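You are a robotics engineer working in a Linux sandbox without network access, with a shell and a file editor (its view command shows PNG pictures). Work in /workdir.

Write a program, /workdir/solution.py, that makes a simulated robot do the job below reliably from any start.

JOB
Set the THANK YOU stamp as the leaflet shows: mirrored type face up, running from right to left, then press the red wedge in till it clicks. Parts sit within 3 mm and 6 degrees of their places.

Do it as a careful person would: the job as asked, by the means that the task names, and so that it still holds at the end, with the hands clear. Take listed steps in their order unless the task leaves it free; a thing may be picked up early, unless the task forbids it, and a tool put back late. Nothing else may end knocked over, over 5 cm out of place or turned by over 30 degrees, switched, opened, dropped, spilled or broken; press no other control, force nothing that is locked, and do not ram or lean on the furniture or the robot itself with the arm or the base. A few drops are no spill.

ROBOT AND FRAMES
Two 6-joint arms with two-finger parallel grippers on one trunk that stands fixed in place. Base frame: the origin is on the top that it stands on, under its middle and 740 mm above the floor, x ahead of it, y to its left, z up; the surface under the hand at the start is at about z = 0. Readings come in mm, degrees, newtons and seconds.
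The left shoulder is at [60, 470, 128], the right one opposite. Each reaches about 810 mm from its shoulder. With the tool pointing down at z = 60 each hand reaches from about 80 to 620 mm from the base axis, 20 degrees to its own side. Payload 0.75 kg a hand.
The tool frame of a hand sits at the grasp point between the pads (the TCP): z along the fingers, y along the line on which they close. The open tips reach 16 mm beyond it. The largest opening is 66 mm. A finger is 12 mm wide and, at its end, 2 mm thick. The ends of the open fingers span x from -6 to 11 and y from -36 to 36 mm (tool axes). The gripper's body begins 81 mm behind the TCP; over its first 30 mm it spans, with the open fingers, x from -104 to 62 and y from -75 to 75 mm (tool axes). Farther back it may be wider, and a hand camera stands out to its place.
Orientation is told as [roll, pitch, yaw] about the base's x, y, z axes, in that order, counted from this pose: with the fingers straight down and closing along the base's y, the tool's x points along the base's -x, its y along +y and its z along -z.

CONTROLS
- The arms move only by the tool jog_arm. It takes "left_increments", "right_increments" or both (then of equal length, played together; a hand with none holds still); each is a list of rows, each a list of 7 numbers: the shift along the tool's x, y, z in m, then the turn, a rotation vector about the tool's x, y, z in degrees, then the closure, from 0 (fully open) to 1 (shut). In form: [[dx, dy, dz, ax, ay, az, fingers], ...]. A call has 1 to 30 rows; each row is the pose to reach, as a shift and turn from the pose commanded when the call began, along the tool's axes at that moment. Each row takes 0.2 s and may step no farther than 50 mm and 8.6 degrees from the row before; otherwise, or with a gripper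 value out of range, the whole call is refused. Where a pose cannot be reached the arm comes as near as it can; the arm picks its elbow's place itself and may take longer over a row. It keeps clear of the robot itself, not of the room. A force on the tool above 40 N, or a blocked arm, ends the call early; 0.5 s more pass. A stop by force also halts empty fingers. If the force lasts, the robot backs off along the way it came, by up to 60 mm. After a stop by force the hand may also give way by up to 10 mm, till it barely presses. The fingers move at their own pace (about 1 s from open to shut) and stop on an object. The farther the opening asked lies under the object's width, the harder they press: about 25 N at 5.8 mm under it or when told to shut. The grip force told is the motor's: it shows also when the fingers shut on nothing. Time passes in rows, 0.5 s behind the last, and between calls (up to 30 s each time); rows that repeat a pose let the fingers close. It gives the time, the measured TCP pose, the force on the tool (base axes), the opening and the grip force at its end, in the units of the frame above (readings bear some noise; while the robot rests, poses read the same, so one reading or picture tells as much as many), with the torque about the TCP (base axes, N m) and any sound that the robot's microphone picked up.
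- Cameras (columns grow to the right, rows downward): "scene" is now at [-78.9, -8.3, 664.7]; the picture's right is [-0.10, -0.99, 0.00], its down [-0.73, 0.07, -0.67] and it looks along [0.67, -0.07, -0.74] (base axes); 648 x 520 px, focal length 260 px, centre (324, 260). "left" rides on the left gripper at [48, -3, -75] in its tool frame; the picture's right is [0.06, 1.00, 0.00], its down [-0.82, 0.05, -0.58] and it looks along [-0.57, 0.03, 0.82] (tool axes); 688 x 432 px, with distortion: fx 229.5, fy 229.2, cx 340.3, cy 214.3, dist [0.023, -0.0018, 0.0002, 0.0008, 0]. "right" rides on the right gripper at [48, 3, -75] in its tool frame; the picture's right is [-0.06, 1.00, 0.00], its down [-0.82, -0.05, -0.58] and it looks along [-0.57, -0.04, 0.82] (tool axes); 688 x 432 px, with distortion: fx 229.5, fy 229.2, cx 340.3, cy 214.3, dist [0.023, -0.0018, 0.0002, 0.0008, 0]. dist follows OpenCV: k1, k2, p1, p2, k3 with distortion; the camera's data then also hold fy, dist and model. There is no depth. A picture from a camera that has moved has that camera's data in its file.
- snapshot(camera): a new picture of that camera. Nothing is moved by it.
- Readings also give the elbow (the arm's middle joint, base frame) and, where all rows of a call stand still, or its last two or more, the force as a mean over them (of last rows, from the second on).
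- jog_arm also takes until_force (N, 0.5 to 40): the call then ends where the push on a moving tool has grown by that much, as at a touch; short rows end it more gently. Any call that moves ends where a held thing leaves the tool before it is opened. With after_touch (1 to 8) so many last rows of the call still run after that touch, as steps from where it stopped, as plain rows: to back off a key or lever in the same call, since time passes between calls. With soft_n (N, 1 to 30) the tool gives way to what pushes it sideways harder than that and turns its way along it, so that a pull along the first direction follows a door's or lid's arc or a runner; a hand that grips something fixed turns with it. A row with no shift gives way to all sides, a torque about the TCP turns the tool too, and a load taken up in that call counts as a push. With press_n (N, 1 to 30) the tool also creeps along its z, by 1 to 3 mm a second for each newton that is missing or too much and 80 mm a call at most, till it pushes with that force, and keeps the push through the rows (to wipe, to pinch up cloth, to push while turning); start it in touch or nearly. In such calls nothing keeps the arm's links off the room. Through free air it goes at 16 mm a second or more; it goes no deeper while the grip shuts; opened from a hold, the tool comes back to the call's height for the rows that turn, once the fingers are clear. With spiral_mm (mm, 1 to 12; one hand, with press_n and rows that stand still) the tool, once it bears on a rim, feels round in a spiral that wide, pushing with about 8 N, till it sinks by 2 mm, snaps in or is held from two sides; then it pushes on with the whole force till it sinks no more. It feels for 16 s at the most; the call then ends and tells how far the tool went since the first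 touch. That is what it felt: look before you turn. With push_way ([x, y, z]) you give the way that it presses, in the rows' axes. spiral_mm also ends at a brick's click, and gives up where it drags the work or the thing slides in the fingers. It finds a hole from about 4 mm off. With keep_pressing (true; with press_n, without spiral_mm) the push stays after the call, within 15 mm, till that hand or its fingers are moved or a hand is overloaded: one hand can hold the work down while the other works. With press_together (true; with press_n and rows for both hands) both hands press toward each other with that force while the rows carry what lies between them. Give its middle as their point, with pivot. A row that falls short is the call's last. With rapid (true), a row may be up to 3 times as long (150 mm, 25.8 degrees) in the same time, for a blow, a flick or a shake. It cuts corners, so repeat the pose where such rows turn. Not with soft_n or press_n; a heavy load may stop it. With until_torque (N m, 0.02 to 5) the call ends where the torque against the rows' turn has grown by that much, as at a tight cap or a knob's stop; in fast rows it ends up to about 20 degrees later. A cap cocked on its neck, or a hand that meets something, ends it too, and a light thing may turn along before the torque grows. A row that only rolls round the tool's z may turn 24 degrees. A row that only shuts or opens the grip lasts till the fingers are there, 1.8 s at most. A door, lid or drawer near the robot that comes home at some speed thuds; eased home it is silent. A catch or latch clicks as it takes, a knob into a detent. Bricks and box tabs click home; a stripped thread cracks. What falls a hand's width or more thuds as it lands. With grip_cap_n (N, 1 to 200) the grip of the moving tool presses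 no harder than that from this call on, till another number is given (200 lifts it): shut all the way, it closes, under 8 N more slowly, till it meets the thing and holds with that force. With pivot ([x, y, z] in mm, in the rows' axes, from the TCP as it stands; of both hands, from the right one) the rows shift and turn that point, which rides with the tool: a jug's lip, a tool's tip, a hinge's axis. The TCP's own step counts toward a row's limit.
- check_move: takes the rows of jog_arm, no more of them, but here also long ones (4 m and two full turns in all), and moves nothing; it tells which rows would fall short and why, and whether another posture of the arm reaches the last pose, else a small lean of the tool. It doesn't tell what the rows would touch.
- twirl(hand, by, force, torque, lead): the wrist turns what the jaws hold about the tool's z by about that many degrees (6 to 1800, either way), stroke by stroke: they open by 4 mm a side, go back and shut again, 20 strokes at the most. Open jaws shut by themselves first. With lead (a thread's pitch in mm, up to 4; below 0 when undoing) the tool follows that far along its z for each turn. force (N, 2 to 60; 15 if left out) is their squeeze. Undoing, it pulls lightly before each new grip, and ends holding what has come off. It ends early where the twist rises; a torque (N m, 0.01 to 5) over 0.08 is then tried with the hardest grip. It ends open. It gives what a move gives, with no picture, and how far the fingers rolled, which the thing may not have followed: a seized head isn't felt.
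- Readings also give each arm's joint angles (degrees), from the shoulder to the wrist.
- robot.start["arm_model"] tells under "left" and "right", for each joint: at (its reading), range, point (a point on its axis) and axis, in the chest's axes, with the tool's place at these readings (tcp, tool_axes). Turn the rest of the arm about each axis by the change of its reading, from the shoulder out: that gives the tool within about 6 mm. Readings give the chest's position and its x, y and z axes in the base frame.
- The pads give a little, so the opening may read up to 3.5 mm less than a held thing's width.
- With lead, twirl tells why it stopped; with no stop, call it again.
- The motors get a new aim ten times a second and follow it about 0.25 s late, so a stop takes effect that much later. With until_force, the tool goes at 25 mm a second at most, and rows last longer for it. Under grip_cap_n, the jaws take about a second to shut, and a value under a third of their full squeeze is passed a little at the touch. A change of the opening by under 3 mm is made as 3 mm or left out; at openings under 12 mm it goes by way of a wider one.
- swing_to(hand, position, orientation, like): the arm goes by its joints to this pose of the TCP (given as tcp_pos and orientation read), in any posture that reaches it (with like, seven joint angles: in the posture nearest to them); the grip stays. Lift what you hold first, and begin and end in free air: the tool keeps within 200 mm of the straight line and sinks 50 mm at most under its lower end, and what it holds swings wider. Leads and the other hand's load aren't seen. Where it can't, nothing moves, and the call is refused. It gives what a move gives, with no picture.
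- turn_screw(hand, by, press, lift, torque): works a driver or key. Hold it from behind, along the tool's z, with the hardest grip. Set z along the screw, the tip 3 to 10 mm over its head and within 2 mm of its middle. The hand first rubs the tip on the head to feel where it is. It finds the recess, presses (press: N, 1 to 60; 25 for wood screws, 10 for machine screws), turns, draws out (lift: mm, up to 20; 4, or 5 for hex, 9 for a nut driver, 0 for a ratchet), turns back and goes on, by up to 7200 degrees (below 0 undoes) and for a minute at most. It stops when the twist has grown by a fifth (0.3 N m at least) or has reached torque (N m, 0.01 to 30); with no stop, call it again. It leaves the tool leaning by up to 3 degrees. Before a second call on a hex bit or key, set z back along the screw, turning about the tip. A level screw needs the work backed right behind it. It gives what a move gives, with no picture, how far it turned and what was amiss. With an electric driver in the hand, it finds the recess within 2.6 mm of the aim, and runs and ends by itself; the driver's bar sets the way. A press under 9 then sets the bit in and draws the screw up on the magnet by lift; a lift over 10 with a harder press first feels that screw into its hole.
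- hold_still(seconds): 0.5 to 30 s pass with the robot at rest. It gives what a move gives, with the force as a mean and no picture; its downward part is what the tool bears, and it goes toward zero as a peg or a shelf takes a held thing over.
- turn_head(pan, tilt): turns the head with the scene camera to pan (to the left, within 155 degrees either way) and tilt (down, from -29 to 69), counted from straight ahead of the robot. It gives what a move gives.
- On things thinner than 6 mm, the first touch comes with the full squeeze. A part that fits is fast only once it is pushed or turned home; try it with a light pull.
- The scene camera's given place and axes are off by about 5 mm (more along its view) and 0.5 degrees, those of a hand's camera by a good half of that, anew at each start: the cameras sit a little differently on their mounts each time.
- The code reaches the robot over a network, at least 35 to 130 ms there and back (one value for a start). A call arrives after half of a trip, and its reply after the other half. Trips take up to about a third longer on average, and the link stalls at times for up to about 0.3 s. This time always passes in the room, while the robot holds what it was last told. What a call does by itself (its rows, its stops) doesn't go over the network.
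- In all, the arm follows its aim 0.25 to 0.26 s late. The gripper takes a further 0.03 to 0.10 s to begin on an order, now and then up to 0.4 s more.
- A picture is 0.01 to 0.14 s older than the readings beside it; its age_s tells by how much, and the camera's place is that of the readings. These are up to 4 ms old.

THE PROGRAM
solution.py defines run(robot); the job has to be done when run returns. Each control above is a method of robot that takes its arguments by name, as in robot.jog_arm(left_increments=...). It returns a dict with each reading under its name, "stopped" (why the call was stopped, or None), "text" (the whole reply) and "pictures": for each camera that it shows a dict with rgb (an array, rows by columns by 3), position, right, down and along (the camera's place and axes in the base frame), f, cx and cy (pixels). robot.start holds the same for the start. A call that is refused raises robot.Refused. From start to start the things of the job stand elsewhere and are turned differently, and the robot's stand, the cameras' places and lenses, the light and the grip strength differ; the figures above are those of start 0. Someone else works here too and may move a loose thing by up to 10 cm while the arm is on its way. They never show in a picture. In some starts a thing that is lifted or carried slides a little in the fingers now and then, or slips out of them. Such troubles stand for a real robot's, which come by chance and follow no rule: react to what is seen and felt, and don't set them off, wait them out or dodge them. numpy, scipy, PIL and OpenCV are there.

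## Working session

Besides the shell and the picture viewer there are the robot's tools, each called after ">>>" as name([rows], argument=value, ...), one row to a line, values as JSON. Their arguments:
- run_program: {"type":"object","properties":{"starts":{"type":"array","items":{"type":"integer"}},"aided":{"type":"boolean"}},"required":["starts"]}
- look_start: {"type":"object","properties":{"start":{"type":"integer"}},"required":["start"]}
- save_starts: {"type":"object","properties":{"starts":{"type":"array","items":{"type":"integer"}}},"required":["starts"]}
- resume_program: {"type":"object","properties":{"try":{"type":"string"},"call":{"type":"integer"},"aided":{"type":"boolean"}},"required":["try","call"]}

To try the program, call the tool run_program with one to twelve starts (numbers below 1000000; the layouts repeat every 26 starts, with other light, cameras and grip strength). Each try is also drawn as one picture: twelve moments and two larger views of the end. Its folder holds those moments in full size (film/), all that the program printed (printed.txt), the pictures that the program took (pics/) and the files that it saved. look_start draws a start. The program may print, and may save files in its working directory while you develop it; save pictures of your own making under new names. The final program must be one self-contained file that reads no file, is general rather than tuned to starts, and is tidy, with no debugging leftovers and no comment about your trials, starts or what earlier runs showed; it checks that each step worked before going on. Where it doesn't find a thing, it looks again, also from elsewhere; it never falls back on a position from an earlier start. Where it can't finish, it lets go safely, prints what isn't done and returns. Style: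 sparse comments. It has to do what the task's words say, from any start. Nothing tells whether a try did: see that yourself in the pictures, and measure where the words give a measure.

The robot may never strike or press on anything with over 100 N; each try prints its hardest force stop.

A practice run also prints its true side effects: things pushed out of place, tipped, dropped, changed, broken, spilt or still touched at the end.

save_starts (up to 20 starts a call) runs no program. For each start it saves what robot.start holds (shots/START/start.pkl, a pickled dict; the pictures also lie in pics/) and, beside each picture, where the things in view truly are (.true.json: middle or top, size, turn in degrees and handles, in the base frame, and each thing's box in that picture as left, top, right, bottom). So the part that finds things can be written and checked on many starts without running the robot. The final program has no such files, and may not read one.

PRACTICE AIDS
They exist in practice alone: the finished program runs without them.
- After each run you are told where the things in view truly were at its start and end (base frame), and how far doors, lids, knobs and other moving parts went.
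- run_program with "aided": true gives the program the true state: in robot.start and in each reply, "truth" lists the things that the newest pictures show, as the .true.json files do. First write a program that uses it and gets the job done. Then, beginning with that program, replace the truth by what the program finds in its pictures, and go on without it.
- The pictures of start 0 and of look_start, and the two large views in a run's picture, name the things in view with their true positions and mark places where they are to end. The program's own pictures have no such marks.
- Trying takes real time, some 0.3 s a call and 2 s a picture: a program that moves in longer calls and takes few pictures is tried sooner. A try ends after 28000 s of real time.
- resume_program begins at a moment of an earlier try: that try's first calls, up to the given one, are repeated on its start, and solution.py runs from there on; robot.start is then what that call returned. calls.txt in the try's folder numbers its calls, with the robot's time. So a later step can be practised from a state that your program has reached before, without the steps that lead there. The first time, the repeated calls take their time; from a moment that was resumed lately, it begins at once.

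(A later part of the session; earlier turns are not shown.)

```bash
cd /workdir; cat src/d_board.py src/e_kin.py src/f_shape.py
```

```text
# The type board; its frame, on the table under the holder's middle, is the frame of the job

BOARD_TOP, RAIL_TOP, CHANNEL_FLOOR, CHANNEL_END = 8.0, 30.0, 20.0, 92.0
BOARD_X, BOARD_Y = (-80, 110), (-300, 300)
HERE = np.eye(4)
RAILS = [(HERE, box((12.5 * s, 23.1 * s), (-101, 101), (8, RAIL_TOP))) for s in (-1, 1)]
ENDS = [(HERE, box((-13, 13), (CHANNEL_END * s, 101 * s), (8, RAIL_TOP))) for s in (-1, 1)]
RIMS = [(HERE, box(x, np.array(y) * s, (8, 12))) for s in (-1, 1) for x, y in (
    ((-75, -71), (130, 295)), ((101, 105), (130, 295)), ((-75, 105), (130, 134)), ((-75, 105), (291, 295)))]
BRACKETS = [(HERE, box((13 * s, 31 * s), (89 * t, 109 * t), (8, 16))) for s in (-1, 1) for t in (-1, 1)]
SLAB = (HERE, box(BOARD_X, BOARD_Y, (0, BOARD_TOP)))
FIXTURES = [SLAB, (HERE, box((-13, 13), (-93, 93), (8, CHANNEL_FLOOR)))] + RAILS + ENDS + RIMS + BRACKETS


def board_model():
    E = [frame((-79.7, 109.7), BOARD_Y, 7.05, DARK, 9, 0.5),
         frame((-9, 9), (94.2, 99.1), 29.8, RED, 3), frame((-9, 9), (79.9, 89), CHANNEL_FLOOR, RED, 3, 1, (0, 1, 3))]
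    for s in (-1, 1):
        E += [frame((-75, 105), (130.2 * s, 295.35 * s), 11.8, WOOD, 8),
              frame((-71, 101), (134.2 * s, 291.35 * s), 11.8, WOOD, 8, hole=True),
              frame((13.4 * s, 23.15 * s), (-101.1, 101.1), RAIL_TOP, WOOD, 4, 1, (0, 1, 2)),
              frame((13.4 * s, 23.15 * s), (-90, 90), RAIL_TOP, WOOD, 6, 0.5, (3,)),
              frame((-11, 11), (92.05 * s, 101.1 * s), 29.8, WOOD, 3.5, 1, (0, 2))]
    return np.vstack(E)


BOARD_EDGES = board_model()


def board_edges(view, T, blocks=()):
    E, eye = BOARD_EDGES, apply(inv(T), view.cam[:3, 3])
    near_side = (E[:, 2] < BOARD_TOP) & (((eye - E[:, :3]) * E[:, 6:9]).sum(1) < 0)
    return E[~near_side & ~hidden(E[:, :3], eye, RAILS + ENDS + RIMS + list(blocks))]


def over_board(P):
    return (P[..., 0] > BOARD_X[0]) & (P[..., 0] < BOARD_X[1]) & (np.abs(P[..., 1]) < BOARD_Y[1])


def ground_height(p):
    return max([0.0] + [hi[2] for _, (lo, hi) in FIXTURES[:4] if np.all((p[:2] > lo[:2]) & (p[:2] < hi[:2]))])


def match_plane(view, plane_at, turns, reach, size, patches, pitch=4.0):
    """Best match of a pattern of rectangles (x0, x1, y0, y1, shade) on the planes plane_at(turn)."""
    def grid(limits):
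        return np.meshgrid(*[np.arange(a, b, pitch) + pitch / 2 for a, b in limits], indexing="ij")
    x, y = grid(size)
    pattern = np.ones(x.shape, np.float32)
    for x0, x1, y0, y1, shade in patches:
        pattern[(x > x0) & (x < x1) & (y > y0) & (y < y1)] = shade
    pattern = cv2.GaussianBlur(pattern, (0, 0), 1)
    grey = cv2.GaussianBlur(view.img.mean(2), (0, 0), 1)
    x, y = grid([(a - r, b + r) for (a, b), r in zip(size, reach)])
    best = (-1, None)
    for turn in turns:
        T = plane_at(turn)
        flat = view.at(view.pixels(apply(T, np.stack([x, y, 0 * x], -1))), grey)
        _, score, _, (j, i) = cv2.minMaxLoc(cv2.matchTemplate(flat, pattern, cv2.TM_CCOEFF_NORMED))
        if score > best[0]:
            best = score, T @ pose(p=(i * pitch - reach[0], j * pitch - reach[1], 0))
    return best


def find_board(view):
    """The board's pose in the frame of the view's camera pose, or None."""
    patches = [(*BOARD_X, *BOARD_Y, 0.25), (-23, 23, -101, 101, 0.55)]
    score, T = match_plane(view, lambda a: pose(rot(EZ * rad(a)), (280, 0, BOARD_TOP)), range(-45, 46, 3),
                           (240, 240), ((-104, 136), (-324, 324)), patches)
    if score < 0.5:
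        return None
    fit = Fit([view], board_edges, shifted(T, -BOARD_TOP * EZ), spread([7, 7, 5], [0.6, 0.6, 1.5]), 12)
    return fit.T if fit.quality > 0.3 else None


def find_leaflet(view):
    """The frame under the middle of the leaflet's foot, x pointing away from the robot, or None."""
    patches = [(275, 293, -59, 194, 0.55), (207, 225, 126, 197, 0.3), (188, 225, -200, 121, 0.7),
               (101, 136, -200, 200, 0.7), (31, 67, -32, 114, 0.35), (27, 62, -193, -47, 0.35),
               (13, 50, 122, 174, 0.65)]
    slope = pose(rot(EY * rad(-60)))

    def best(places):
        score, T = match_plane(view, lambda p: pose(rot(EZ * rad(p[1])), (p[0], 0, 0)) @ slope, places,
                               (4, 300), ((4, 298), (-208, 208)), patches)
        return score, T @ inv(slope)
    score, T = best([(x, a) for x in range(80, 380, 15) for a in range(-40, 41, 8)])
    a = math.atan2(T[1, 0], T[0, 0])
    x = T[0, 3] + T[1, 3] * math.tan(a)
    score, T = best([(x + dx, math.degrees(a) + da) for dx in range(-20, 21, 4) for da in range(-6, 7)])
    return shifted(T, -T[2, 3] * EZ) if score > 0.55 else None


def leaflet_solids(foot):
    sheet = foot @ pose(turn_y(rad(-60))), box((-2, 299), (-212, 212), (-14, 0))
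    return [sheet, (foot, box((0, 200), (-212, 212), (0, 6))), (foot, box((110, 200), (-212, 212), (0, 190)))]


# The arms: nominal kinematics, and the errors of the readings as learnt from pictures of the board

SIDES = ("left", "right")
JOINT_RANGE = rad([[-170, -100, 32, -150, 8, -170], [170, 66, 172, 150, 120, 170]])
JOINT_EASE = rad([[10, 15, 45, 40, 20, 12], [10, 15, 15, 40, 12, 12]])
UPPER_ARM, FOREARM, HAND = np.array([59.55, 0, 300]), 300.0, 199.7
MAST = [(HERE, box((-60, 24), (-24, 24), (0, 400)))]
STANDS = [(pose(turn_z(a), (x, y, 0)), box((-r, r), (-0.42 * r, 0.42 * r), (0, height)))
          for x, y, r, height in ((0, 0, 56, 12), (0, 0, 44, 50), (60, 470, 100, 22), (60, -470, 100, 22),
                                  (60, 470, 62, 150), (60, -470, 62, 150)) for a in np.arange(4) * np.pi / 4]


class Chain:
    def __init__(self, side):
        self.sign = -1 if side == "left" else 1
        self.shoulder = np.array([60.0, -470.0 * self.sign, 128.0])

    def links(self, q):
        """The tool's pose, the elbow and the wrist."""
        R = turn_z(self.sign * q[0]) @ turn_y(q[1])
        elbow = self.shoulder + R @ UPPER_ARM
        R = R @ turn_y(q[2])
        wrist = elbow + FOREARM * R[:, 2]
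        R = R @ turn_z(self.sign * q[3]) @ turn_y(q[4]) @ turn_z(self.sign * q[5])
        return pose(R, wrist + HAND * R[:, 2]), elbow, wrist

    def forward(self, q):
        return self.links(q)[0]

    def inverse(self, T):
        w = T[:3, 3] - HAND * T[:3, 2] - self.shoulder
        r, upper = math.hypot(w[0], w[1]), norm(UPPER_ARM)
        c = (r * r + w[2] ** 2 - upper ** 2 - FOREARM ** 2) / (2 * upper * FOREARM)
        bend, crook = math.acos(min(1, max(-1, c))), math.atan2(UPPER_ARM[0], UPPER_ARM[2])
        swing = math.atan2(w[1], w[0])
        lift = math.atan2(r, w[2]) - math.atan2(FOREARM * math.sin(bend), upper + FOREARM * math.cos(bend))
        M = (turn_z(swing) @ turn_y(lift + bend)).T @ T[:3, :3]
        return np.array([self.sign * swing, lift - crook, bend + crook, self.sign * math.atan2(M[1, 2], M[0, 2]),
                         math.acos(min(1, max(-1, M[2, 2]))), self.sign * math.atan2(M[2, 1], -M[2, 0])])

    @staticmethod
    def strain(q):
        room = (q - JOINT_RANGE) * [[1], [-1]] / JOINT_EASE
        return 4 * float((np.maximum(0, 1 - room) ** 2).sum()) if room.min() > 0 else np.inf

    def friction(self, q):
        """The middle and the half width of the band in which the joints rest, counted from their command."""
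        r = norm((self.forward(q)[:3, 3] - self.shoulder)[:2]) / 500
        return rad([0, 1.1 * r, 0.46, 0, 0.05, 0]), rad([0.13, 0.8 * r, 0.48, 0.2, 0.25, 0.2])


class Calibration:
    """Kalman filter over the board's place and, for each arm, its joint offsets, base and tool."""

    def __init__(self):
        arm = np.r_[rad([0.7, 1, 1, 3, 3, 3]), 2, 2, 2.5, rad([0.3, 0.4, 0.1]), 0.7, 0.5, 1, rad([0.15] * 3)]
        self.x = np.zeros(3 + 2 * len(arm))
        self.P = np.diag(np.r_[0, 0, 0, arm, arm] ** 2)
        self.chains = {side: Chain(side) for side in SIDES}
        self.place_board(HERE)

    def place_board(self, board):
        self.board0 = pose(turn_z(math.atan2(board[1, 0], board[0, 0])), [*board[:2, 3], 0])
        self.x[:3] = self.P[:3] = self.P[:, :3] = 0
        self.P[:3, :3] = np.diag([10, 10, rad(0.8)]) ** 2
        self.frames = {side: self.parts(side, self.x) for side in SIDES}

    def parts(self, side, x):
        own = x[3:21] if side == "left" else x[21:]
        shoulder = pose(p=self.chains[side].shoulder)
        base = inv(self.board(x)) @ shoulder @ screw(own[6:12]) @ inv(shoulder)
        return base, own[:6], screw(own[12:])

    def board(self, x=None):
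        x = self.x if x is None else x
        return self.board0 @ pose(turn_z(x[2]), (x[0], x[1], 0))

    def tool(self, side, q, x=None):
        base, offsets, end = self.frames[side] if x is None else self.parts(side, x)
        return base @ self.chains[side].forward(q + offsets) @ end

    def joints(self, side, T):
        base, offsets, end = self.frames[side]
        return self.chains[side].inverse(inv(base) @ T @ inv(end)) - offsets

    def board_may_have_moved(self, shift):
        self.P[:3, :3] += np.diag([shift, shift, shift / 250]) ** 2

    def correct(self, side, q, view, mount, blocks):
        """Fit the board in a hand's picture, learn from it and set the view's camera pose."""
        tool = self.tool(side, q)
        view.cam = tool @ mount
        steps = np.eye(len(self.x)) * 1e-4
        J = np.array([gap(tool @ inv(self.tool(side, q, self.x + d)), HERE) for d in steps]).T / 1e-4
        noise = twists_in(inv(tool), spread(0.2, 0.07))
        B = np.linalg.cholesky(J @ self.P @ J.T + noise @ noise.T)
        loose = np.sqrt(np.trace((twists_in(tool, B)[:3]) @ twists_in(tool, B)[:3].T))
        fit = Fit([view], lambda v, T: board_edges(v, T, blocks), HERE, B, min(45, 8 * loose) * (loose > 1.2))
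        if fit.mass < 25 or fit.quality < 0.3:
            return False
        gain = self.P @ np.linalg.solve(B, J).T
        self.x = self.x + gain @ fit.z
        self.P = self.P - gain @ (np.eye(6) - np.linalg.inv(np.eye(6) + 0.3 * fit.info)) @ gain.T
        self.frames = {side: self.parts(side, self.x) for side in SIDES}
        view.cam = inv(fit.T) @ view.cam
        return True


# The parts: x across the row, y toward the letter's top, z out of the type face

ROW = ("T", "H", "A", "N", "K", "heart", "Y", "O", "U", "wedge")
WIDTHS = dict(T=15, H=20, A=18, N=19, K=17, heart=22, Y=16, O=21, U=19, wedge=14, E=14, L=13)
ARC = np.linspace(0, 2 * np.pi, 49)
STROKES = dict(
    T=[[(-1, 1), (1, 1)], [(0, 1), (0, -1)]],
    H=[[(-1, -1), (-1, 1)], [(1, -1), (1, 1)], [(-1, 0), (1, 0)]],
    A=[[(-1, -1), (0, 1), (1, -1)], [(-0.65, -0.33), (0.65, -0.33)]],
    N=[[(-1, 1), (-1, -1), (1, 1), (1, -1)]],
    K=[[(1, -1), (1, 1)], [(1, -0.24), (-1, 1)], [(0.3, 0.18), (-1, -1)]],
    Y=[[(-1, 1), (0, 0), (1, 1)], [(0, 0), (0, -1)]],
    O=[np.c_[np.cos(ARC), np.sin(ARC)]],
    U=[[(1, 1), *np.c_[np.cos(ARC[:25]), -0.22 - 0.78 * np.sin(ARC[:25])], (-1, 1)]],
    E=[[(-1, 1), (1, 1), (1, -1), (-1, -1)], [(1, 0), (-0.5, 0)]],
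    L=[[(1, 1), (1, -1), (-1, -1)]])
INK_SCALE, INK_HALF = 10, 250
RELIEF, INK_DEPTH = 2.0, 1.1
FOOT, TAPER = (0.8, 1.1, 1.1), (6.5, 3.0, 1.0)


def draw_ink(name):
    ink = np.zeros((2 * INK_HALF + 1,) * 2, np.uint8)
    if name == "heart":
        y = 2.5 + 13 * np.cos(ARC) - 5 * np.cos(2 * ARC) - 2 * np.cos(3 * ARC) - np.cos(4 * ARC)
        curve = 0.6 * np.c_[16 * np.sin(ARC) ** 3, y]
        return cv2.fillPoly(ink, [np.rint(curve * INK_SCALE + INK_HALF).astype(np.int32)], 1)
    for line in STROKES[name]:
        curve = np.array(line) * [WIDTHS[name] / 2 - 2.8, 8.4]
        cv2.polylines(ink, [np.rint(curve * INK_SCALE + INK_HALF).astype(np.int32)], False, 1, round(2.7 * INK_SCALE))
    return ink


class Shape:
    def __init__(self, name):
        self.name, self.typed = name, name != "wedge"
        self.half = np.array([WIDTHS[name], 24, 25 if self.typed else 21]) / 2
        self.box = np.array([-self.half, self.half])
        self.twofold = name in ("H", "N", "O", "wedge")
        x, y, z = self.half
        self.face_z = z - RELIEF * self.typed
        rise, dx, dy = FOOT if self.typed else TAPER
        rings = [(x - dx, y - dy, -z), (x, y, rise - z), (x, y, self.face_z)]
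        self.corners = np.array([(a * s, b * t, c) for a, b, c in rings for s, t in ((-1, -1), (1, -1), (1, 1), (-1, 1))])
        faces = [(8, 9, 10, 11), (3, 2, 1, 0)] + [(k + i, k + (i + 1) % 4, k + 4 + (i + 1) % 4, k + 4 + i)
                                                  for k in (0, 4) for i in range(4)]
        loops = self.corners[np.array(faces)]
        self.middles = loops.mean(1)
        self.normals = np.cross(loops[:, 2] - loops[:, 0], loops[:, 3] - loops[:, 1])
        self.normals /= norm(self.normals, axis=1, keepdims=True)
        owner = {(f[i - 1], f[i]): n for n, f in enumerate(faces) for i in range(4)}
        body, between = [], []
        for (a, b), n in owner.items():
            if a < b:
                body.append(edge(self.corners[a], self.corners[b], EZ, ANY, 2.5))
                between += [sorted((n, owner[b, a]))] * len(body[-1])
        self.body, self.between = np.vstack(body), np.array(between)
        self.body[:, 6:9] = -self.body[:, :3] / norm(self.body[:, :3], axis=1, keepdims=True)
        if self.typed:
            ink = draw_ink(name)
            self.letter = self.trace(ink)
            self.ink = cv2.GaussianBlur(ink.astype(np.float32), (0, 0), 0.7 * INK_SCALE)
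            u, v = np.meshgrid(np.arange(1 - x, x - 0.9), np.arange(1 - y, y - 0.9))
            self.face = np.c_[u.ravel(), v.ravel(), np.full(u.size, z - INK_DEPTH)]

    @staticmethod
    def trace(ink):
        out = []
        for c in cv2.findContours(ink, cv2.RETR_LIST, cv2.CHAIN_APPROX_NONE)[0]:
            c = (c[:, 0] - INK_HALF) / INK_SCALE
            t = (np.roll(c, -4, 0) - np.roll(c, 4, 0))[::18]
            t /= norm(t, axis=1, keepdims=True)
            zero = np.zeros(len(t))
            dark = np.tile(DARK, (len(t), 1)) / 3 ** 0.5
            out.append(np.c_[c[::18], zero, t, zero, t[:, 1], -t[:, 0], zero, dark, zero + 1])
        return np.vstack(out)

    def shade(self, P):
        return -self.ink[tuple(np.rint(P[:, 1::-1].T * INK_SCALE + INK_HALF).astype(int))]

    def edges(self, view, T, others=()):
        """The edges that the view should show, each with the colour step against what lies behind it."""
        eye = apply(inv(T), view.cam[:3, 3])
        facing = ((eye - self.middles) * self.normals).sum(1) / norm(eye)
        shown = (facing > 0.02)[self.between]
        outline = shown.sum(1) == 1
        E = self.body.copy()
        P = apply(T, E[:, :3])
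        ray = P - view.cam[:3, 3]
        on_board = over_board(P + ray * (BOARD_TOP - P[:, 2:]) / np.minimum(ray[:, 2:], -1e-3))
        tints = [(-0.15, -0.42, -0.89), (0.7, 0.68, 0.2)] if self.typed else [(0.1, -0.72, -0.68), (0.86, -0.4, -0.3)]
        E[outline, 9:12] = np.array(tints)[on_board[outline].astype(int)]
        if self.typed:
            at_plate = (self.between[:, 0] == 0) & shown[:, 0]
            E[at_plate & outline, 9:12] = 3 ** -0.5
            E[at_plate & ~outline, 6:12] = [0, 0, 0, -0.2, 0.2, 0.96]
            E[at_plate & ~outline, 6:8] = -E[at_plate & ~outline, :2] / 12
            L = self.letter.copy()
            L[:, 2] = np.where(((eye - L[:, :3]) * L[:, 6:9]).sum(1) > 0, self.half[2] - 0.3, self.face_z)
            E = np.vstack([E[np.where(at_plate, on_board | ~outline, outline)], L if facing[0] > 0.25 else L[:0]])
        else:
            crease = (self.normals[self.between].prod(1).sum(1) < 0.95) & (facing > 0.15)[self.between].all(1)
            E[crease, 12] = 0.5
            E = E[outline | crease]
        return E[~hidden(apply(T, E[:, :3]), view.cam[:3, 3], others)]

    def likeness(self, view, T, others=()):
        """How well the type face matches the picture; None where the picture doesn't show that face."""
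        eye = view.cam[:3, 3]
        if not self.typed or (eye - T[:3, 3]) @ T[:3, 2] < 0.35 * norm(eye - T[:3, 3]):
            return None
        P = apply(T, self.face)
        uv = view.pixels(P)
        shown = view.sees(uv) & ~hidden(P, eye, others)
        if shown.mean() < 0.6:
            return None
        seen, model = view.at(uv[shown])[:, 1], self.shade(self.face[shown])
        wooden = np.mean(view.at(uv[shown], view.hue) > 0.1)
        return float(np.mean((seen - seen.mean()) * model) / (model.std() * math.hypot(seen.std(), 6)) - 0.4 * wooden)


SHAPES = {name: Shape(name) for name in WIDTHS}
```

```bash
cd /workdir; cat src/g_find.py src/h_arm.py
```

```text
# Finding the parts

STANCES = [np.eye(3), turn_y(-np.pi / 2), rot(EX * np.pi / 2), turn_y(np.pi), turn_y(np.pi / 2), rot(-EX * np.pi / 2)]
SLANTS = [turn_z(rad(a)) @ turn_y(rad(tilt)) for tilt, step in ((27, 45), (58, 30), (90, 15)) for a in range(0, 360, step)]
PITCH, SPAN, SLACK = 1.25, 13, 12


def square(n):
    u, v = np.meshgrid(*[np.arange(-n, n + 1) * PITCH] * 2)
    return np.stack([u, v, 0 * u], -1)


def letter_templates():
    keys, patterns, masks = [], [], []
    for shape in SHAPES.values():
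        for a in range(0, (180 if shape.twofold else 360) * shape.typed, 15):
            P = square(SPAN).reshape(-1, 3) @ turn_z(rad(a))
            mask = np.all(np.abs(P) < shape.half - 0.5, 1)
            pattern = (shape.shade(P) - shape.shade(P)[mask].mean()) * mask
            keys.append((shape, turn_z(rad(a))))
            patterns.append(pattern / norm(pattern))
            masks.append(mask)
    return keys, np.array(patterns, np.float32).T, np.array(masks, np.float32).T


TEMPLATES, PATTERNS, MASKS = letter_templates()


class Part:
    """A shape fitted to some views, starting from a guess of its pose."""

    def __init__(self, shape, views, guess, B, others, search=0):
        self.shape, self.name, self.views, self.flat = shape, shape.name, views, False
        fit = Fit(views, lambda v, T: shape.edges(v, T, others), guess, B, search)
        self.T, self.quality, self.mass = fit.T, fit.quality, fit.mass
        matches = [m for m in (shape.likeness(v, self.T, others) for v in views) if m is not None]
        self.match = max(matches, default=None)
        self.score = self.quality + (self.match or 0)

    @property
    def solid(self):
        return self.T, self.shape.box

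    @property
    def place(self):
        return self.T[:3, 3]

    def sure(self):
        if self.match is None:
            return self.quality > 0.4 and self.mass > 12
        return self.match > 0.7 and self.score > 1.2

    def settled(self, others):
        """The same part refitted flat on the ground, if it may stand so."""
        k = np.argmax(np.abs(self.T[2, :3]))
        tilt = np.cross(self.T[:3, k] * np.sign(self.T[2, k]), EZ)
        guess = put_on_ray(self.views[-1], self.shape, rot(tilt) @ self.T[:3, :3], self.place)
        if norm(tilt) > rad(15) or norm(guess[:3, 3] - self.place) > 7:
            return self
        flat = Part(self.shape, self.views, guess, upright_spread(guess, [1.5, 1.5, 0.15], [0.2, 0.2, 2]), others)
        flat.flat = Solids(FIXTURES).distance(apply(flat.T, self.shape.body[:, :3])).min() > -1.3
        return flat if flat.flat and flat.quality > 0.88 * self.quality else self

    def again(self, views, others, shift=2, degrees=4, search=0):
        return Part(self.shape, views, self.T, spread(shift, degrees), others, search)


def upright_spread(T, shift, degrees):
    return twists_in(pose(T[:3, :3]), spread(shift, degrees))


def put_on_ray(view, shape, R, through):
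    """The pose in which the shape, turned by R, rests on the ground with its middle on the ray through a point."""
    eye, p = view.cam[:3, 3], through
    for _ in range(2):
        z = ground_height(p) - (shape.corners @ R[2]).min()
        p = eye + (through - eye) * (z - eye[2]) / (through[2] - eye[2])
    return pose(R, p)


def letter_guesses(view, seed, slants):
    out = []
    toward = (view.cam[:3, 3] - seed) / norm(view.cam[:3, 3] - seed)
    count = MASKS.sum(0)
    for R in (R for R in slants if R[:, 2] @ toward > 0.3):
        plane = pose(R, seed + R[:, 2] * (12.5 - INK_DEPTH))
        flat = view.at(view.pixels(apply(plane, square(SPAN + SLACK))))[..., 1]
        windows = np.lib.stride_tricks.sliding_window_view(flat - flat.mean(), (2 * SPAN + 1,) * 2)
        windows = windows.reshape(-1, len(PATTERNS))
        score = windows @ PATTERNS / np.sqrt(windows ** 2 @ MASKS - (windows @ MASKS) ** 2 / count + 60 * count)
        for k in np.argsort(-score.max(0))[:4]:
            shape, turn = TEMPLATES[k]
            middle = seed + R @ square(SLACK).reshape(-1, 3)[score[:, k].argmax()]
            out.append((score[:, k].max(), shape, put_on_ray(view, shape, R @ turn, middle)))
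    return [g[1:] for g in sorted(out, key=lambda g: -g[0])[:8] if g[0] > 0.5]


def read_letter(view, seed, others):
    """The block near the seed whose type face the view shows, or None."""
    found = []
    for slants in ([np.eye(3)], SLANTS):
        for shape, T in letter_guesses(view, seed, slants):
            found.append(Part(shape, [view], T, upright_spread(T, [2.5, 2.5, 4], 8), others, 10).again([view], others))
        found = [p for p in found if p.match and p.sure()]
        best = max(found, key=lambda p: p.score, default=None)
        if best and best.match > 0.85 and best.quality > 0.5:
            break
    return best and best.settled(others)


def colour_blob(view, seed, sign, others):
    """The middle of the red (sign -1) or wooden (sign 1) patch at the seed, and its area."""
    ray = seed - view.cam[:3, 3]
    across = np.linalg.svd(ray[None])[2][1:]
    grid = square(14).reshape(-1, 3)[:, :2] @ across
    grid = grid[norm(grid, axis=1) < 18]
    area = 0
    for _ in range(3):
        uv = view.pixels(seed + grid)
        hit = (view.at(uv, view.hue) * sign > 0.1) & view.sees(uv)
        hit &= ~hidden(seed + grid + 0.2 * ray, view.cam[:3, 3], others)
        area = hit.sum() * PITCH ** 2
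        seed = seed + grid[hit].mean(0) if area else seed
    return seed, area


def match_outline(shapes, views, seed, others):
    """The part that best explains the outline at the seed in the views, or None."""
    middle, area = colour_blob(views[-1], seed, 1 if shapes[0].typed else -1, others)
    if area < 150:
        return None
    found = []
    for shape in shapes:
        for R in STANCES[:4 if shape.twofold else 6]:
            for a in range(0, 360, 20):
                T = put_on_ray(views[-1], shape, turn_z(rad(a)) @ R, middle)
                found.append(Part(shape, views, T, upright_spread(T, [2, 2, 1], [3, 3, 8]), others))
    found = sorted((p for p in found if p.match is None), key=lambda p: -p.quality)[:8]
    found = [p.again(views, others, 2.5, 10, 10).again(views, others).settled(others) for p in found]
    return max((p for p in found if p.sure()), key=lambda p: p.quality, default=None)


class Overview:
    """A picture laid flat in the board's frame, and what stands out in it."""
    STEP = 2.5
    GRID = np.stack([*np.meshgrid(np.arange(-260, 290, STEP), np.arange(-500, 500, STEP), indexing="ij"),
                     np.full((220, 400), 16.0)], -1)

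    def __init__(self, view, board, screens, first=None):
        self.view = view
        uv = view.pixels(self.GRID)
        self.img = np.dstack([np.log(view.at(uv).mean(2) + 25), 2 * view.at(uv, view.hue)])
        odd = np.minimum(*[norm(self.img - median_filter(self.img, size), axis=2) for size in ((41, 1, 1), (1, 41, 1))])
        holder = self.covered([(HERE, box((-36, 36), (-114, 114), (0, 32)))], 2)
        change = self.img - (first or self).img
        odd[holder] = 0.6 * norm(change - np.median(change[holder], 0), axis=2)[holder]
        self.odd = np.clip(median_filter(odd, 3) / 0.07 - 0.9, 0, 1)
        where = apply(board, self.GRID)
        self.open = view.sees(uv) & ~self.covered(screens, 2) & (where[..., 0] > -10) & (np.abs(where[..., 1]) < 500)

    def covered(self, solids, grow):
        mask = np.zeros(self.GRID.shape[:2], np.uint8)
        eye = self.view.cam[:3, 3]
        for T, corners in solids:
            P = apply(T, list(itertools.product(*corners.T))) - eye
            cells = ((eye + P * (16 - eye[2]) / P[:, 2:] - self.GRID[0, 0]) / self.STEP)[:, 1::-1]
            cv2.fillConvexPoly(mask, cv2.convexHull(np.rint(cells).astype(np.int32)), 1)
        return cv2.dilate(mask, np.ones((2 * grow + 1,) * 2, np.uint8)) > 0

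    def shows(self, part):
        inside = self.covered([part.solid], 0)
        return (self.odd[inside] * self.open[inside]).sum() > 0.15 * self.open[inside].sum() - 2

    def seeds(self, known, least):
        """The places of the things that stand out and aren't known yet, strongest first."""
        odd = self.odd * (self.open & ~self.covered(known, 2))
        mass = cv2.GaussianBlur(odd, (0, 0), 3.2)
        peaks = np.argwhere((mass == maximum_filter(mass, 11)) & (mass > least))
        peaks = sorted(peaks, key=lambda c: -mass[tuple(c)])
        return [put_on_ray(self.view, SHAPES["N"], np.eye(3), self.GRID[tuple(c)])[:3, 3] for c in peaks]


# Moving an arm; poses are the tool's true poses in the board's frame

OPEN = 66.0
FINGER = np.array([(x, y, TIP[2] - d, 0.6 + 0.04 * d) for d in (0, 3, 6, 9, 12, 16, 20, 26, 34, 42, 50, 58, 66, 75, 84)
                   for x in np.linspace(max(-0.36 * d, -25), min(9.5 + 0.25 * d, 26.5), 3 + d // 20)
                   for y in (0.095 * d - 0.5, min(1.3 + 0.42 * d, 25.5))])
BODY = np.array([(x, y, -81, 5) for x in np.linspace(-104, 62, 10) for y in np.linspace(-75, 75, 9)]
                + [(x, y, -66, 5) for x in (38, 50, 62) for y in (-20, 0, 20)]
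                + [(x, y, -135, 8) for x in (-108, -30, 62) for y in (-75, 0, 75)])


class Mishap(Exception):
    """A step that went wrong; the job takes stock and goes on from there."""


def facing(azimuth, lean=0):
    """The tool pointing down with its camera toward the azimuth, and lowered on that side by lean (degrees)."""
    return turn_z(rad(azimuth)) @ turn_y(rad(lean)) @ np.diag([1.0, -1.0, -1.0])


def tip_at(R, p):
    return pose(R, p - R @ TIP)


def backed(T, distance):
    return shifted(T, -distance * T[:3, 2])


def raised(T, height):
    return shifted(T, EZ * max(0, height - apply(T, TIP)[2]))


def eased(length):
    steps = np.r_[0.6, np.ones(max(0, math.ceil(length - 1.4))), 0.6, 0.2]
    return np.cumsum(steps) / steps.sum()


def line(A, B, step=25):
    g = gap(B, A)
    return [pose(rot(g[3:] * t) @ A[:3, :3], A[:3, 3] + g[:3] * t)
            for t in eased(max(norm(g[:3]) / step, norm(g[3:]) / rad(6)))]


class Arm:
    def __init__(self, robot, side, calibration):
        self.robot, self.side, self.calibration = robot, side, calibration
        self.chain = calibration.chains[side]
        self.bias, self.opening, self.load, self.mount = np.zeros(6), OPEN, None, None
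        self.parked = self.synced = self.calibrated = False
        self.read(robot.start)

    def read(self, reply):
        self.q = self.chain.inverse(read_pose(reply, self.side))
        self.width = reply[self.side + "_gripper_width"]
        self.reply = reply

    def tool(self):
        return self.calibration.tool(self.side, self.q)

    def joints(self, T):
        return self.calibration.joints(self.side, T)

    def strain(self, T):
        return self.chain.strain(self.joints(T))

    def clearance(self, T, opening, room, load=None):
        """The room to spare round the arm at this pose, beyond what each of its parts needs."""
        finger = FINGER + [0, opening / 2, 0, 0]
        near = np.vstack([finger, finger * [1, -1, 1, 1]] + ([] if load is None else [np.c_[load, np.full(len(load), 3)]]))
        base, offsets, _ = self.calibration.frames[self.side]
        _, elbow, wrist = self.chain.links(self.joints(T) + offsets)
        forearm = apply(base, wrist + np.outer([0, 0.2, 0.4], elbow - wrist))
        return min(min((room.distance(apply(T, P[:, :3])) - P[:, 3]).min() for P in (near, BODY)),
                   room.distance(forearm, 70).min() - 52)

    def arc(self, A, B):
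        a, b = self.joints(A), self.joints(B)
        coarse = [self.calibration.tool(self.side, a + (b - a) * t) for t in np.linspace(0, 1, 7)]
        steps = np.array([gap(*pair) for pair in zip(coarse, coarse[1:])])
        out = []
        for t in eased(6 * max(norm(steps[:, :3], axis=1).max() / 38, norm(steps[:, 3:], axis=1).max() / rad(7.4))):
            T = self.calibration.tool(self.side, a + (b - a) * t)
            out.append(shifted(T, EZ * (apply(A, TIP) * (1 - t) + apply(B, TIP) * t - apply(T, TIP))[2]))
        return out

    def route(self, goal, room, opening):
        """A free way that rises, crosses and comes down on the goal."""
        here = self.tool()
        load = None if self.load is None else apply(self.load[1], self.load[0].corners)
        free = np.array([-10, -170 * self.chain.sign, 0])
        for height in (66, 95, 150):
            a, b = raised(here, height), raised(shifted(goal, 8 * EZ), height)
            mid = free + EZ * max(a[2, 3], b[2, 3])
            for vias in ([], [pose(b[:3, :3], a[:3, 3])], [pose(a[:3, :3], b[:3, 3])], [pose(a[:3, :3], mid)],
                         [pose(b[:3, :3], mid)], [pose(a[:3, :3], mid), pose(b[:3, :3], mid)]):
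                stops = [a, *vias, b]
                if any(self.strain(T) == np.inf for T in stops[1:]):
                    continue
                way = [T for pair in zip(stops, stops[1:]) for T in self.arc(*pair)]
                if all(self.clearance(T, opening, room, load) > 0 for T in way[1:]):
                    return line(here, a) * bool(a[2, 3] > here[2, 3] + 1) + way + line(b, goal)
        raise Mishap("no free way")

    def follow(self, poses, opening=None, **options):
        """Go through the poses, leading each joint by its friction."""
        self.parked = False
        last, way, aims = self.q, np.zeros(6), []
        for T in poses:
            q = self.joints(T)
            moves = np.abs(q - last) > rad(0.02)
            way, last = np.where(moves, np.sign(q - last), way), np.where(moves, q, last)
            middle, band = self.chain.friction(q)
            aims.append(self.chain.forward(q - middle + way * band - self.bias))
        self.send(aims, opening, **options)
        return self.q - q

    def send(self, aims, opening=None, **options):
        self.opening = self.opening if opening is None else opening
        while aims:
            rows, last, back = [], self.aim, inv(self.aim)
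            before = np.zeros(6)
            while aims and len(rows) < 30 and norm(before[3:]) < rad(150):
                row = gap(back @ aims[0], HERE)
                if norm((row - before)[:3]) > 49 or norm((row - before)[3:]) > rad(8.5):
                    g = gap(aims[0], last) / 2
                    aims = [pose(rot(g[3:]) @ last[:3, :3], last[:3, 3] + g[:3]), *aims]
                    continue
                rows.append([*(row[:3] / 1000).tolist(), *np.degrees(row[3:]).tolist(), 1 - self.opening / OPEN])
                before, last, aims = row, aims[0], aims[1:]
            self.read(self.robot.jog_arm(**{self.side + "_increments": rows}, **options))
            self.aim = last
            if self.reply["stopped"] or options:
                self.synced = False
                self.aim = self.chain.forward(self.q - self.chain.friction(self.q)[0] - self.bias)
            if self.reply["stopped"] and not options:
                raise Mishap(self.reply["stopped"])

    def travel(self, goal, room, opening=None):
        opening = self.opening if opening is None else opening
        error = self.follow(self.route(goal, room, max(opening, self.width) if self.load is None else self.width), opening)
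        self.learn(error, goal)

    def learn(self, error, goal):
        if norm(self.miss(goal)) > 15:
            raise Mishap("the arm fell short")
        self.bias = self.bias + 0.6 * error

    def miss(self, goal):
        return apply(self.tool(), TIP) - apply(goal, TIP)

    def go(self, goal, step=25):
        self.follow(line(self.tool(), goal, step))

    def lower(self, goal, within):
        """Come down on the goal in free air, and do it again while it is missed sideways."""
        way = line(self.tool(), goal, 14)
        for _ in range(4):
            self.learn(self.follow(way), goal)
            if norm(self.miss(goal)[:2]) < within:
                break
            way = [shifted(goal, h * EZ) for h in (6, 7, 4, 1, 0)]

    def grip(self, opening):
        self.send([self.aim], opening)

    def swing(self, T):
        """Go by the joints to a pose in the base frame; afterwards the commanded pose is known."""
        angles = Rotation.from_matrix(T[:3, :3] @ DOWN).as_euler("xyz", degrees=True)
        like = np.insert(np.degrees(self.chain.inverse(T)), 2, 0)
        self.read(self.robot.swing_to(hand=self.side, position=T[:3, 3].tolist(), orientation=angles.tolist(),
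                                      like=like.tolist()))
        self.aim, self.synced = T, True

    def park(self, room):
        if not self.parked:
            T = parking(self.side)
            self.follow(self.route(self.calibration.tool(self.side, self.chain.inverse(T)), room, OPEN)[:-3], OPEN)
            if not self.synced:
                self.swing(T)
                self.bias = np.zeros(6)
            self.parked = True


def read_pose(reply, side):
    R = Rotation.from_euler("xyz", reply[side + "_orientation"], degrees=True).as_matrix() @ DOWN
    return pose(R, reply[side + "_tcp_pos"])


def parking(side):
    s = 1 if side == "left" else -1
    return pose(turn_z(rad(-25 * s)) @ DOWN, (230, 380 * s, 240))
```

```bash
cd /workdir; cat src/i_plan.py; cat dev/tail.py
```

```text
# Planning: which hand takes a part how, and where it sets it down

GRIP_ANGLES = [a + 90 * k for k in range(4) for a in (0, 12, 24, 40, 45, 50, 66, 78)]
SPOTS = [(x, y) for x in (-54, 66) for y in (-90, -45, 0, 45, 90)] + [(x, y) for x in (-40, 15, 70) for y in (-165, 165)]
STANCE_RANKS = ((0,), (1, 4), (2, 5), (3,))
HALF_TURN = pose(turn_z(np.pi))
HOVER, SPARE = 45, 7


def slot(name):
    before = sum(WIDTHS[n] for n in ROW[:ROW.index(name)])
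    y = before + WIDTHS[name] / 2 - CHANNEL_END if name != "wedge" else CHANNEL_END - 8
    return pose(turn_z(-np.pi / 2), (0, y, CHANNEL_FLOOR + SHAPES[name].half[2]))


def all_grips():
    """(closing axis, tool pose) in a part's frame; grips from the top keep a little to the row's open end."""
    out = []
    for k, start in ((1, -EZ), (0, -EZ), (2, -EX)):
        for y, angle in itertools.product((np.eye(3)[k], -np.eye(3)[k]), GRIP_ANGLES):
            z = rot(np.eye(3)[k] * rad(angle)) @ start
            top = z[2] ** 2
            tip = (1.5 - 3.5 * top) * z - 2 * EX * top ** 2 * (k == 1)
            out.append((k, tip_at(np.array([np.cross(y, z), y, z]).T, tip)))
    return out


GRIPS = all_grips()


def lean_cost(T):
    lean = math.degrees(math.acos(max(-1, min(1, -T[2, 2]))))
    return (lean / 22) ** 2 if lean < 53 else np.inf


def tight_cost(clearance):
    return 1.5 / (clearance + 0.5) if clearance > 0 else np.inf


@dataclass(eq=False)
class Move:
    arm: Arm
    grip: np.ndarray
    span: float
    cost: float
    key: tuple = ()
    opening: float = 0.0
    target: np.ndarray = None
    final: bool = False


class Planner:
    def __init__(self, arms, shape, room, failed):
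        self.arms, self.shape, self.room, self.failed = arms, shape, room, failed
        self.flips = (HERE, HALF_TURN)[:1 + shape.twofold]
        self.staged = {}

    def take_cost(self, move, T):
        """What the pick costs for its tightness; sets the opening."""
        tool = T @ move.grip
        costs = {}
        for spare, penalty in ((12, 0), (7, 0.7), (4.5, 2)):
            clearance = min(move.arm.clearance(backed(tool, d), move.span + spare, self.room) for d in (0, 9, 20, HOVER))
            costs[spare] = tight_cost(clearance) + penalty
            if clearance > 1.5:
                break
        move.opening = move.span + min(costs, key=costs.get)
        return min(costs.values())

    def put_cost(self, arm, tool, span):
        cost = lean_cost(tool) + max(arm.strain(tool), arm.strain(shifted(tool, 50 * EZ)))
        if cost < np.inf:
            cost += tight_cost(min(arm.clearance(shifted(tool, h * EZ), span + extra, self.room)
                                   for h, extra in ((0, 0), (0, SPARE), (12, SPARE), (40, SPARE))))
        return cost

    def reach_cost(self, move, T):
        tool = T @ move.grip
        cost = lean_cost(tool)
        if cost < np.inf:
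            cost += max(map(move.arm.strain, (tool, backed(tool, HOVER), raised(tool, 70))))
        return cost + 3 * self.failed.count(move.key)

    def moves(self):
        for (f, flip), arm, (g, (k, G)) in itertools.product(enumerate(self.flips), self.arms, enumerate(GRIPS)):
            yield flip, k, Move(arm, flip @ G, 2 * self.shape.half[k], k == 2, (self.shape.name, arm.side, f, g))

    def endings(self):
        """The grips with which the part can be set in its slot."""
        out = []
        for flip, k, move in self.moves():
            target = slot(self.shape.name) @ flip
            if k == 1 and lean_cost(target @ move.grip) < 1.5:
                cost = self.put_cost(move.arm, target @ move.grip, move.span)
                out.append(replace(move, cost=cost, target=target, final=True))
        return [move for move in out if move.cost < np.inf]

    def direct(self, T):
        best = None
        for cost, move in sorted(((m.cost + self.reach_cost(m, T), m) for m in self.endings), key=lambda o: o[0]):
            if cost < (best.cost if best else np.inf):
                move = replace(move)
                move.cost = cost + self.take_cost(move, T) + self.roll_cost(move, T, move.target)
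                best = move if move.cost < (best.cost if best else np.inf) else best
        return best

    @staticmethod
    def roll_cost(move, A, B):
        return 0.3 * abs(move.arm.joints(A @ move.grip)[5] - move.arm.joints(B @ move.grip)[5])

    def stages(self, rank):
        """The free poses of this rank on the board, with a guess of what the next move will cost from there."""
        if rank not in self.staged:
            spots = [p for p in SPOTS if self.room.distance(np.array([[*p, 33.0]]), 40)[0] > 23]
            poses = [pose(turn_z(rad(a)) @ R, (*p, BOARD_TOP - (self.shape.corners @ R[2]).min()))
                     for R in (STANCES[i] for i in STANCE_RANKS[rank]) for p in spots for a in range(0, 360, 30)]
            onward = self.endings if rank == 0 else [
                m for flip, k, m in self.moves() if flip is HERE and abs(m.grip[2, 2] - (-1, 1)[rank == 3] * 0.707) < 0.01]
            costs = [min((m.cost + self.reach_cost(m, T) + (self.roll_cost(m, T, m.target) if m.final else 0)
                          for m in onward), default=np.inf) + 0.5 * (abs(T[1, 3]) > 100) for T in poses]
            self.staged[rank] = [(cost, T) for cost, T in zip(costs, poses) if cost < np.inf]
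        return self.staged[rank]

    def aside(self, takes, ranks=4):
        """The cheapest way to set the part on the board, as upright as can be, so that it can be taken on from there."""
        for rank in range(ranks):
            options = []
            for move, (cost, T) in itertools.product(takes, self.stages(rank)):
                if T[2, :3] @ move.grip[:3, 2] < -0.6 and abs(T[2, :3] @ move.grip[:3, 1]) < 0.2:
                    tool = T @ move.grip
                    options.append((cost + move.cost + 4, lean_cost(tool) + move.arm.strain(tool), move, T))
            best, useful = None, {}
            for cost, guess, move, T in sorted(options, key=lambda o: o[0] + o[1]):
                if cost + guess >= (best.cost - 1 if best else np.inf):
                    break
                cost += self.put_cost(move.arm, T @ move.grip, move.span)
                if cost < (best.cost if best else np.inf):
                    if id(T) not in useful and len(useful) < (12 if rank else 60):
                        useful[id(T)] = self.aside(self.takes(T), rank) if rank else self.direct(T)
                    best = replace(move, cost=cost, target=T) if useful.get(id(T)) else best
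            if best:
                return replace(best, cost=best.cost + 30 * rank)
        return None

    def takes(self, T):
        out = []
        for flip, k, move in self.moves():
            move.cost += self.reach_cost(move, T)
            if flip is HERE and move.cost < np.inf:
                move.cost += self.take_cost(move, T)
                out.append(move)
        return [move for move in out if move.cost < np.inf]

    def plan(self, T):
        direct = self.direct(T)
        if direct and direct.cost < 6:
            return direct
        return min(filter(None, (direct, self.aside(self.takes(T)))), key=lambda m: m.cost, default=None)


# ---- development harness ----
import pickle, time, traceback
np.set_printoptions(precision=1, suppress=True, linewidth=200)
LOG, NOTES, TRUTH, CLOCK, OFFLINE, LIMIT = [], [], {}, [0.0], False, dict(mishaps=3, time=330)
def note(*a):
    NOTES.append('%3d %5.1f ' % (len(LOG), CLOCK[0]) + ' '.join(str(x) for x in a))
def tname(n):
    n = n.replace('letter ', '').replace(' block', '').replace('locking ', '').replace('stamp ', '').replace('type ', '')
    return n.upper() if len(n) == 1 else n
class Recorder:
    def __init__(self, robot):
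        self._r = robot; self.start = robot.start; self.Refused = robot.Refused; self._truth(robot.start)
    def _truth(self, r):
        for t in r.get('truth') or []: TRUTH[tname(t['name'])] = t
    def __getattr__(self, name):
        def call(**kw):
            if sum('MISHAP' in n for n in NOTES) > LIMIT['mishaps'] or CLOCK[0] > LIMIT['time']: raise TimeoutError('dev limit')
            try: r = getattr(self._r, name)(**kw)
            except self._r.Refused as e:
                note('REFUSED', name, e); LOG.append((name, kw, 'refused')); raise
            self._truth(r); CLOCK[0] = r.get('time', CLOCK[0])
            LOG.append((name, kw, {**r, 'pictures': {c: {k: v for k, v in p.items() if k != 'rgb'} for c, p in r.get('pictures', {}).items()}}))
            extra = [l for l in r.get('text', '').split('\n') if name != 'snapshot' and not l.startswith(('left_', 'right_', 'chest', 'head', 'time'))]
            if extra or r.get('stopped'): note('TEXT', name, r.get('stopped'), extra)
            return r
        return call
def true_at(name):
    if name not in TRUTH or 'holder' not in TRUTH: return None
    h, t = TRUTH['holder'], TRUTH[name]; H = pose(turn_z(rad(h['yaw'] + 90)), [*h['centre'][:2], 0])
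    return apply(inv(H), [*t['centre'][:2], np.mean(t['foot_top_z'])]), t['yaw'] - h['yaw'] - 90, t['tilt']
def show(x):
    if isinstance(x, Part):
        t = true_at(x.name); s = '<%s %s yaw%.0f tilt%.0f %s m%.2f q%.2f n%d' % (x.name, x.place.round(1), math.degrees(math.atan2(x.T[1, 0], x.T[0, 0])), math.degrees(math.acos(min(1, x.T[2, 2]))), 'flat' * int(x.flat), x.match or 0, x.quality, len(x.views))
        return s + ('' if t is None else ' | err %s yaw%.0f tilt%.0f' % ((x.place - t[0]).round(1), (t[1] + 180) % 360 - 180, t[2])) + '>'
    if isinstance(x, Move): return '<%s %s cost%.1f open%.0f %s %s>' % (x.arm.side, x.key, x.cost, x.opening, 'FINAL' if x.final else 'aside', show(x.target))
    if isinstance(x, Arm): return x.side
    if isinstance(x, View): return 'view%s%s' % (x.cam[:3, 3].round(0), '' if getattr(x, 'placed', True) else ' UNPLACED')
    if isinstance(x, np.ndarray) and x.shape == (4, 4): return '%s az%.0f lean%.0f' % (x[:3, 3].round(1), math.degrees(math.atan2(x[1, 0], x[0, 0])), math.degrees(math.acos(min(1, abs(x[2, 2])))))
    if isinstance(x, np.ndarray): return str(x.round(1))
    if isinstance(x, (list, Solids)) or callable(x): return ''
    return str(x)
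def trace(cls, name, after=None, before=False):
    f = getattr(cls, name)
    def g(self, *a, **k):
        t = time.process_time()
        if before: note('>', name, *map(show, a))
        try: r = f(self, *a, **k)
        except Mishap as e:
            if not hasattr(e, 'told'): note('MISHAP', name, e); e.told = True
            raise
        if not before or r is not None: note('  ' * (cls is Arm) + name, *map(show, a), '->', show(r), after(self, *a) if after else '', '(%.1fs)' % (time.process_time() - t) if time.process_time() - t > .7 else '')
        return r
    setattr(cls, name, g)
def dgap(A, B): return (gap(A, B) * [1, 1, 1, 57.3, 57.3, 57.3]).round(1)
for n in ('travel', 'go', 'lower'): trace(Arm, n, lambda s, T, *a: 'miss %s rot %s F%s' % (s.miss(T).round(1), dgap(s.tool(), T)[3:], s.reply[s.side + '_wrist_force']))
trace(Arm, 'grip', lambda s, *a: s.width)
for n in ('examine', 'find_again', 'look_at'): trace(Job, n)
for n in ('take', 'survey', 'set_aside', 'set_in_row', 'press_wedge', 'recover'): trace(Job, n, before=True)
_see = Job.see_load
def see(self, arm):
    old = arm.load[1]; r = _see(self, arm); n = arm.load[0].name; t = true_at(n)
    note('see_load', r, dgap(arm.load[1], old), '' if t is None else 'err %s' % ((arm.tool() @ arm.load[1])[:3, 3] - t[0]).round(1)); return r
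Job.see_load = see
_look = Job.look
def look(self, arm):
    old = arm.tool(); v = _look(self, arm); g = dgap(v.cam @ inv(arm.mount), old)
    if not v.placed or np.abs(g).max() > .7: note('  look', v.placed, g)
    return v
Job.look = look
trace(Planner, 'plan')
_run = run
def run(robot):
    t = time.time()
    try: _run(Recorder(robot))
    except Exception: note(traceback.format_exc()); print(traceback.format_exc()[-200:])
    print('calls', len(LOG), 'sim %.0f' % CLOCK[0], 'real %.0f' % (time.time() - t), 'cpu %.0f' % time.process_time(), 'mishaps', [n[:3] + n[16:60] for n in NOTES if 'MISHAP' in n][:8])
    if not OFFLINE:
        open('notes.txt', 'w').write('\n'.join(NOTES) + '\n'); pickle.dump(dict(log=LOG, start=robot.start), open('log.pkl', 'wb'))
```

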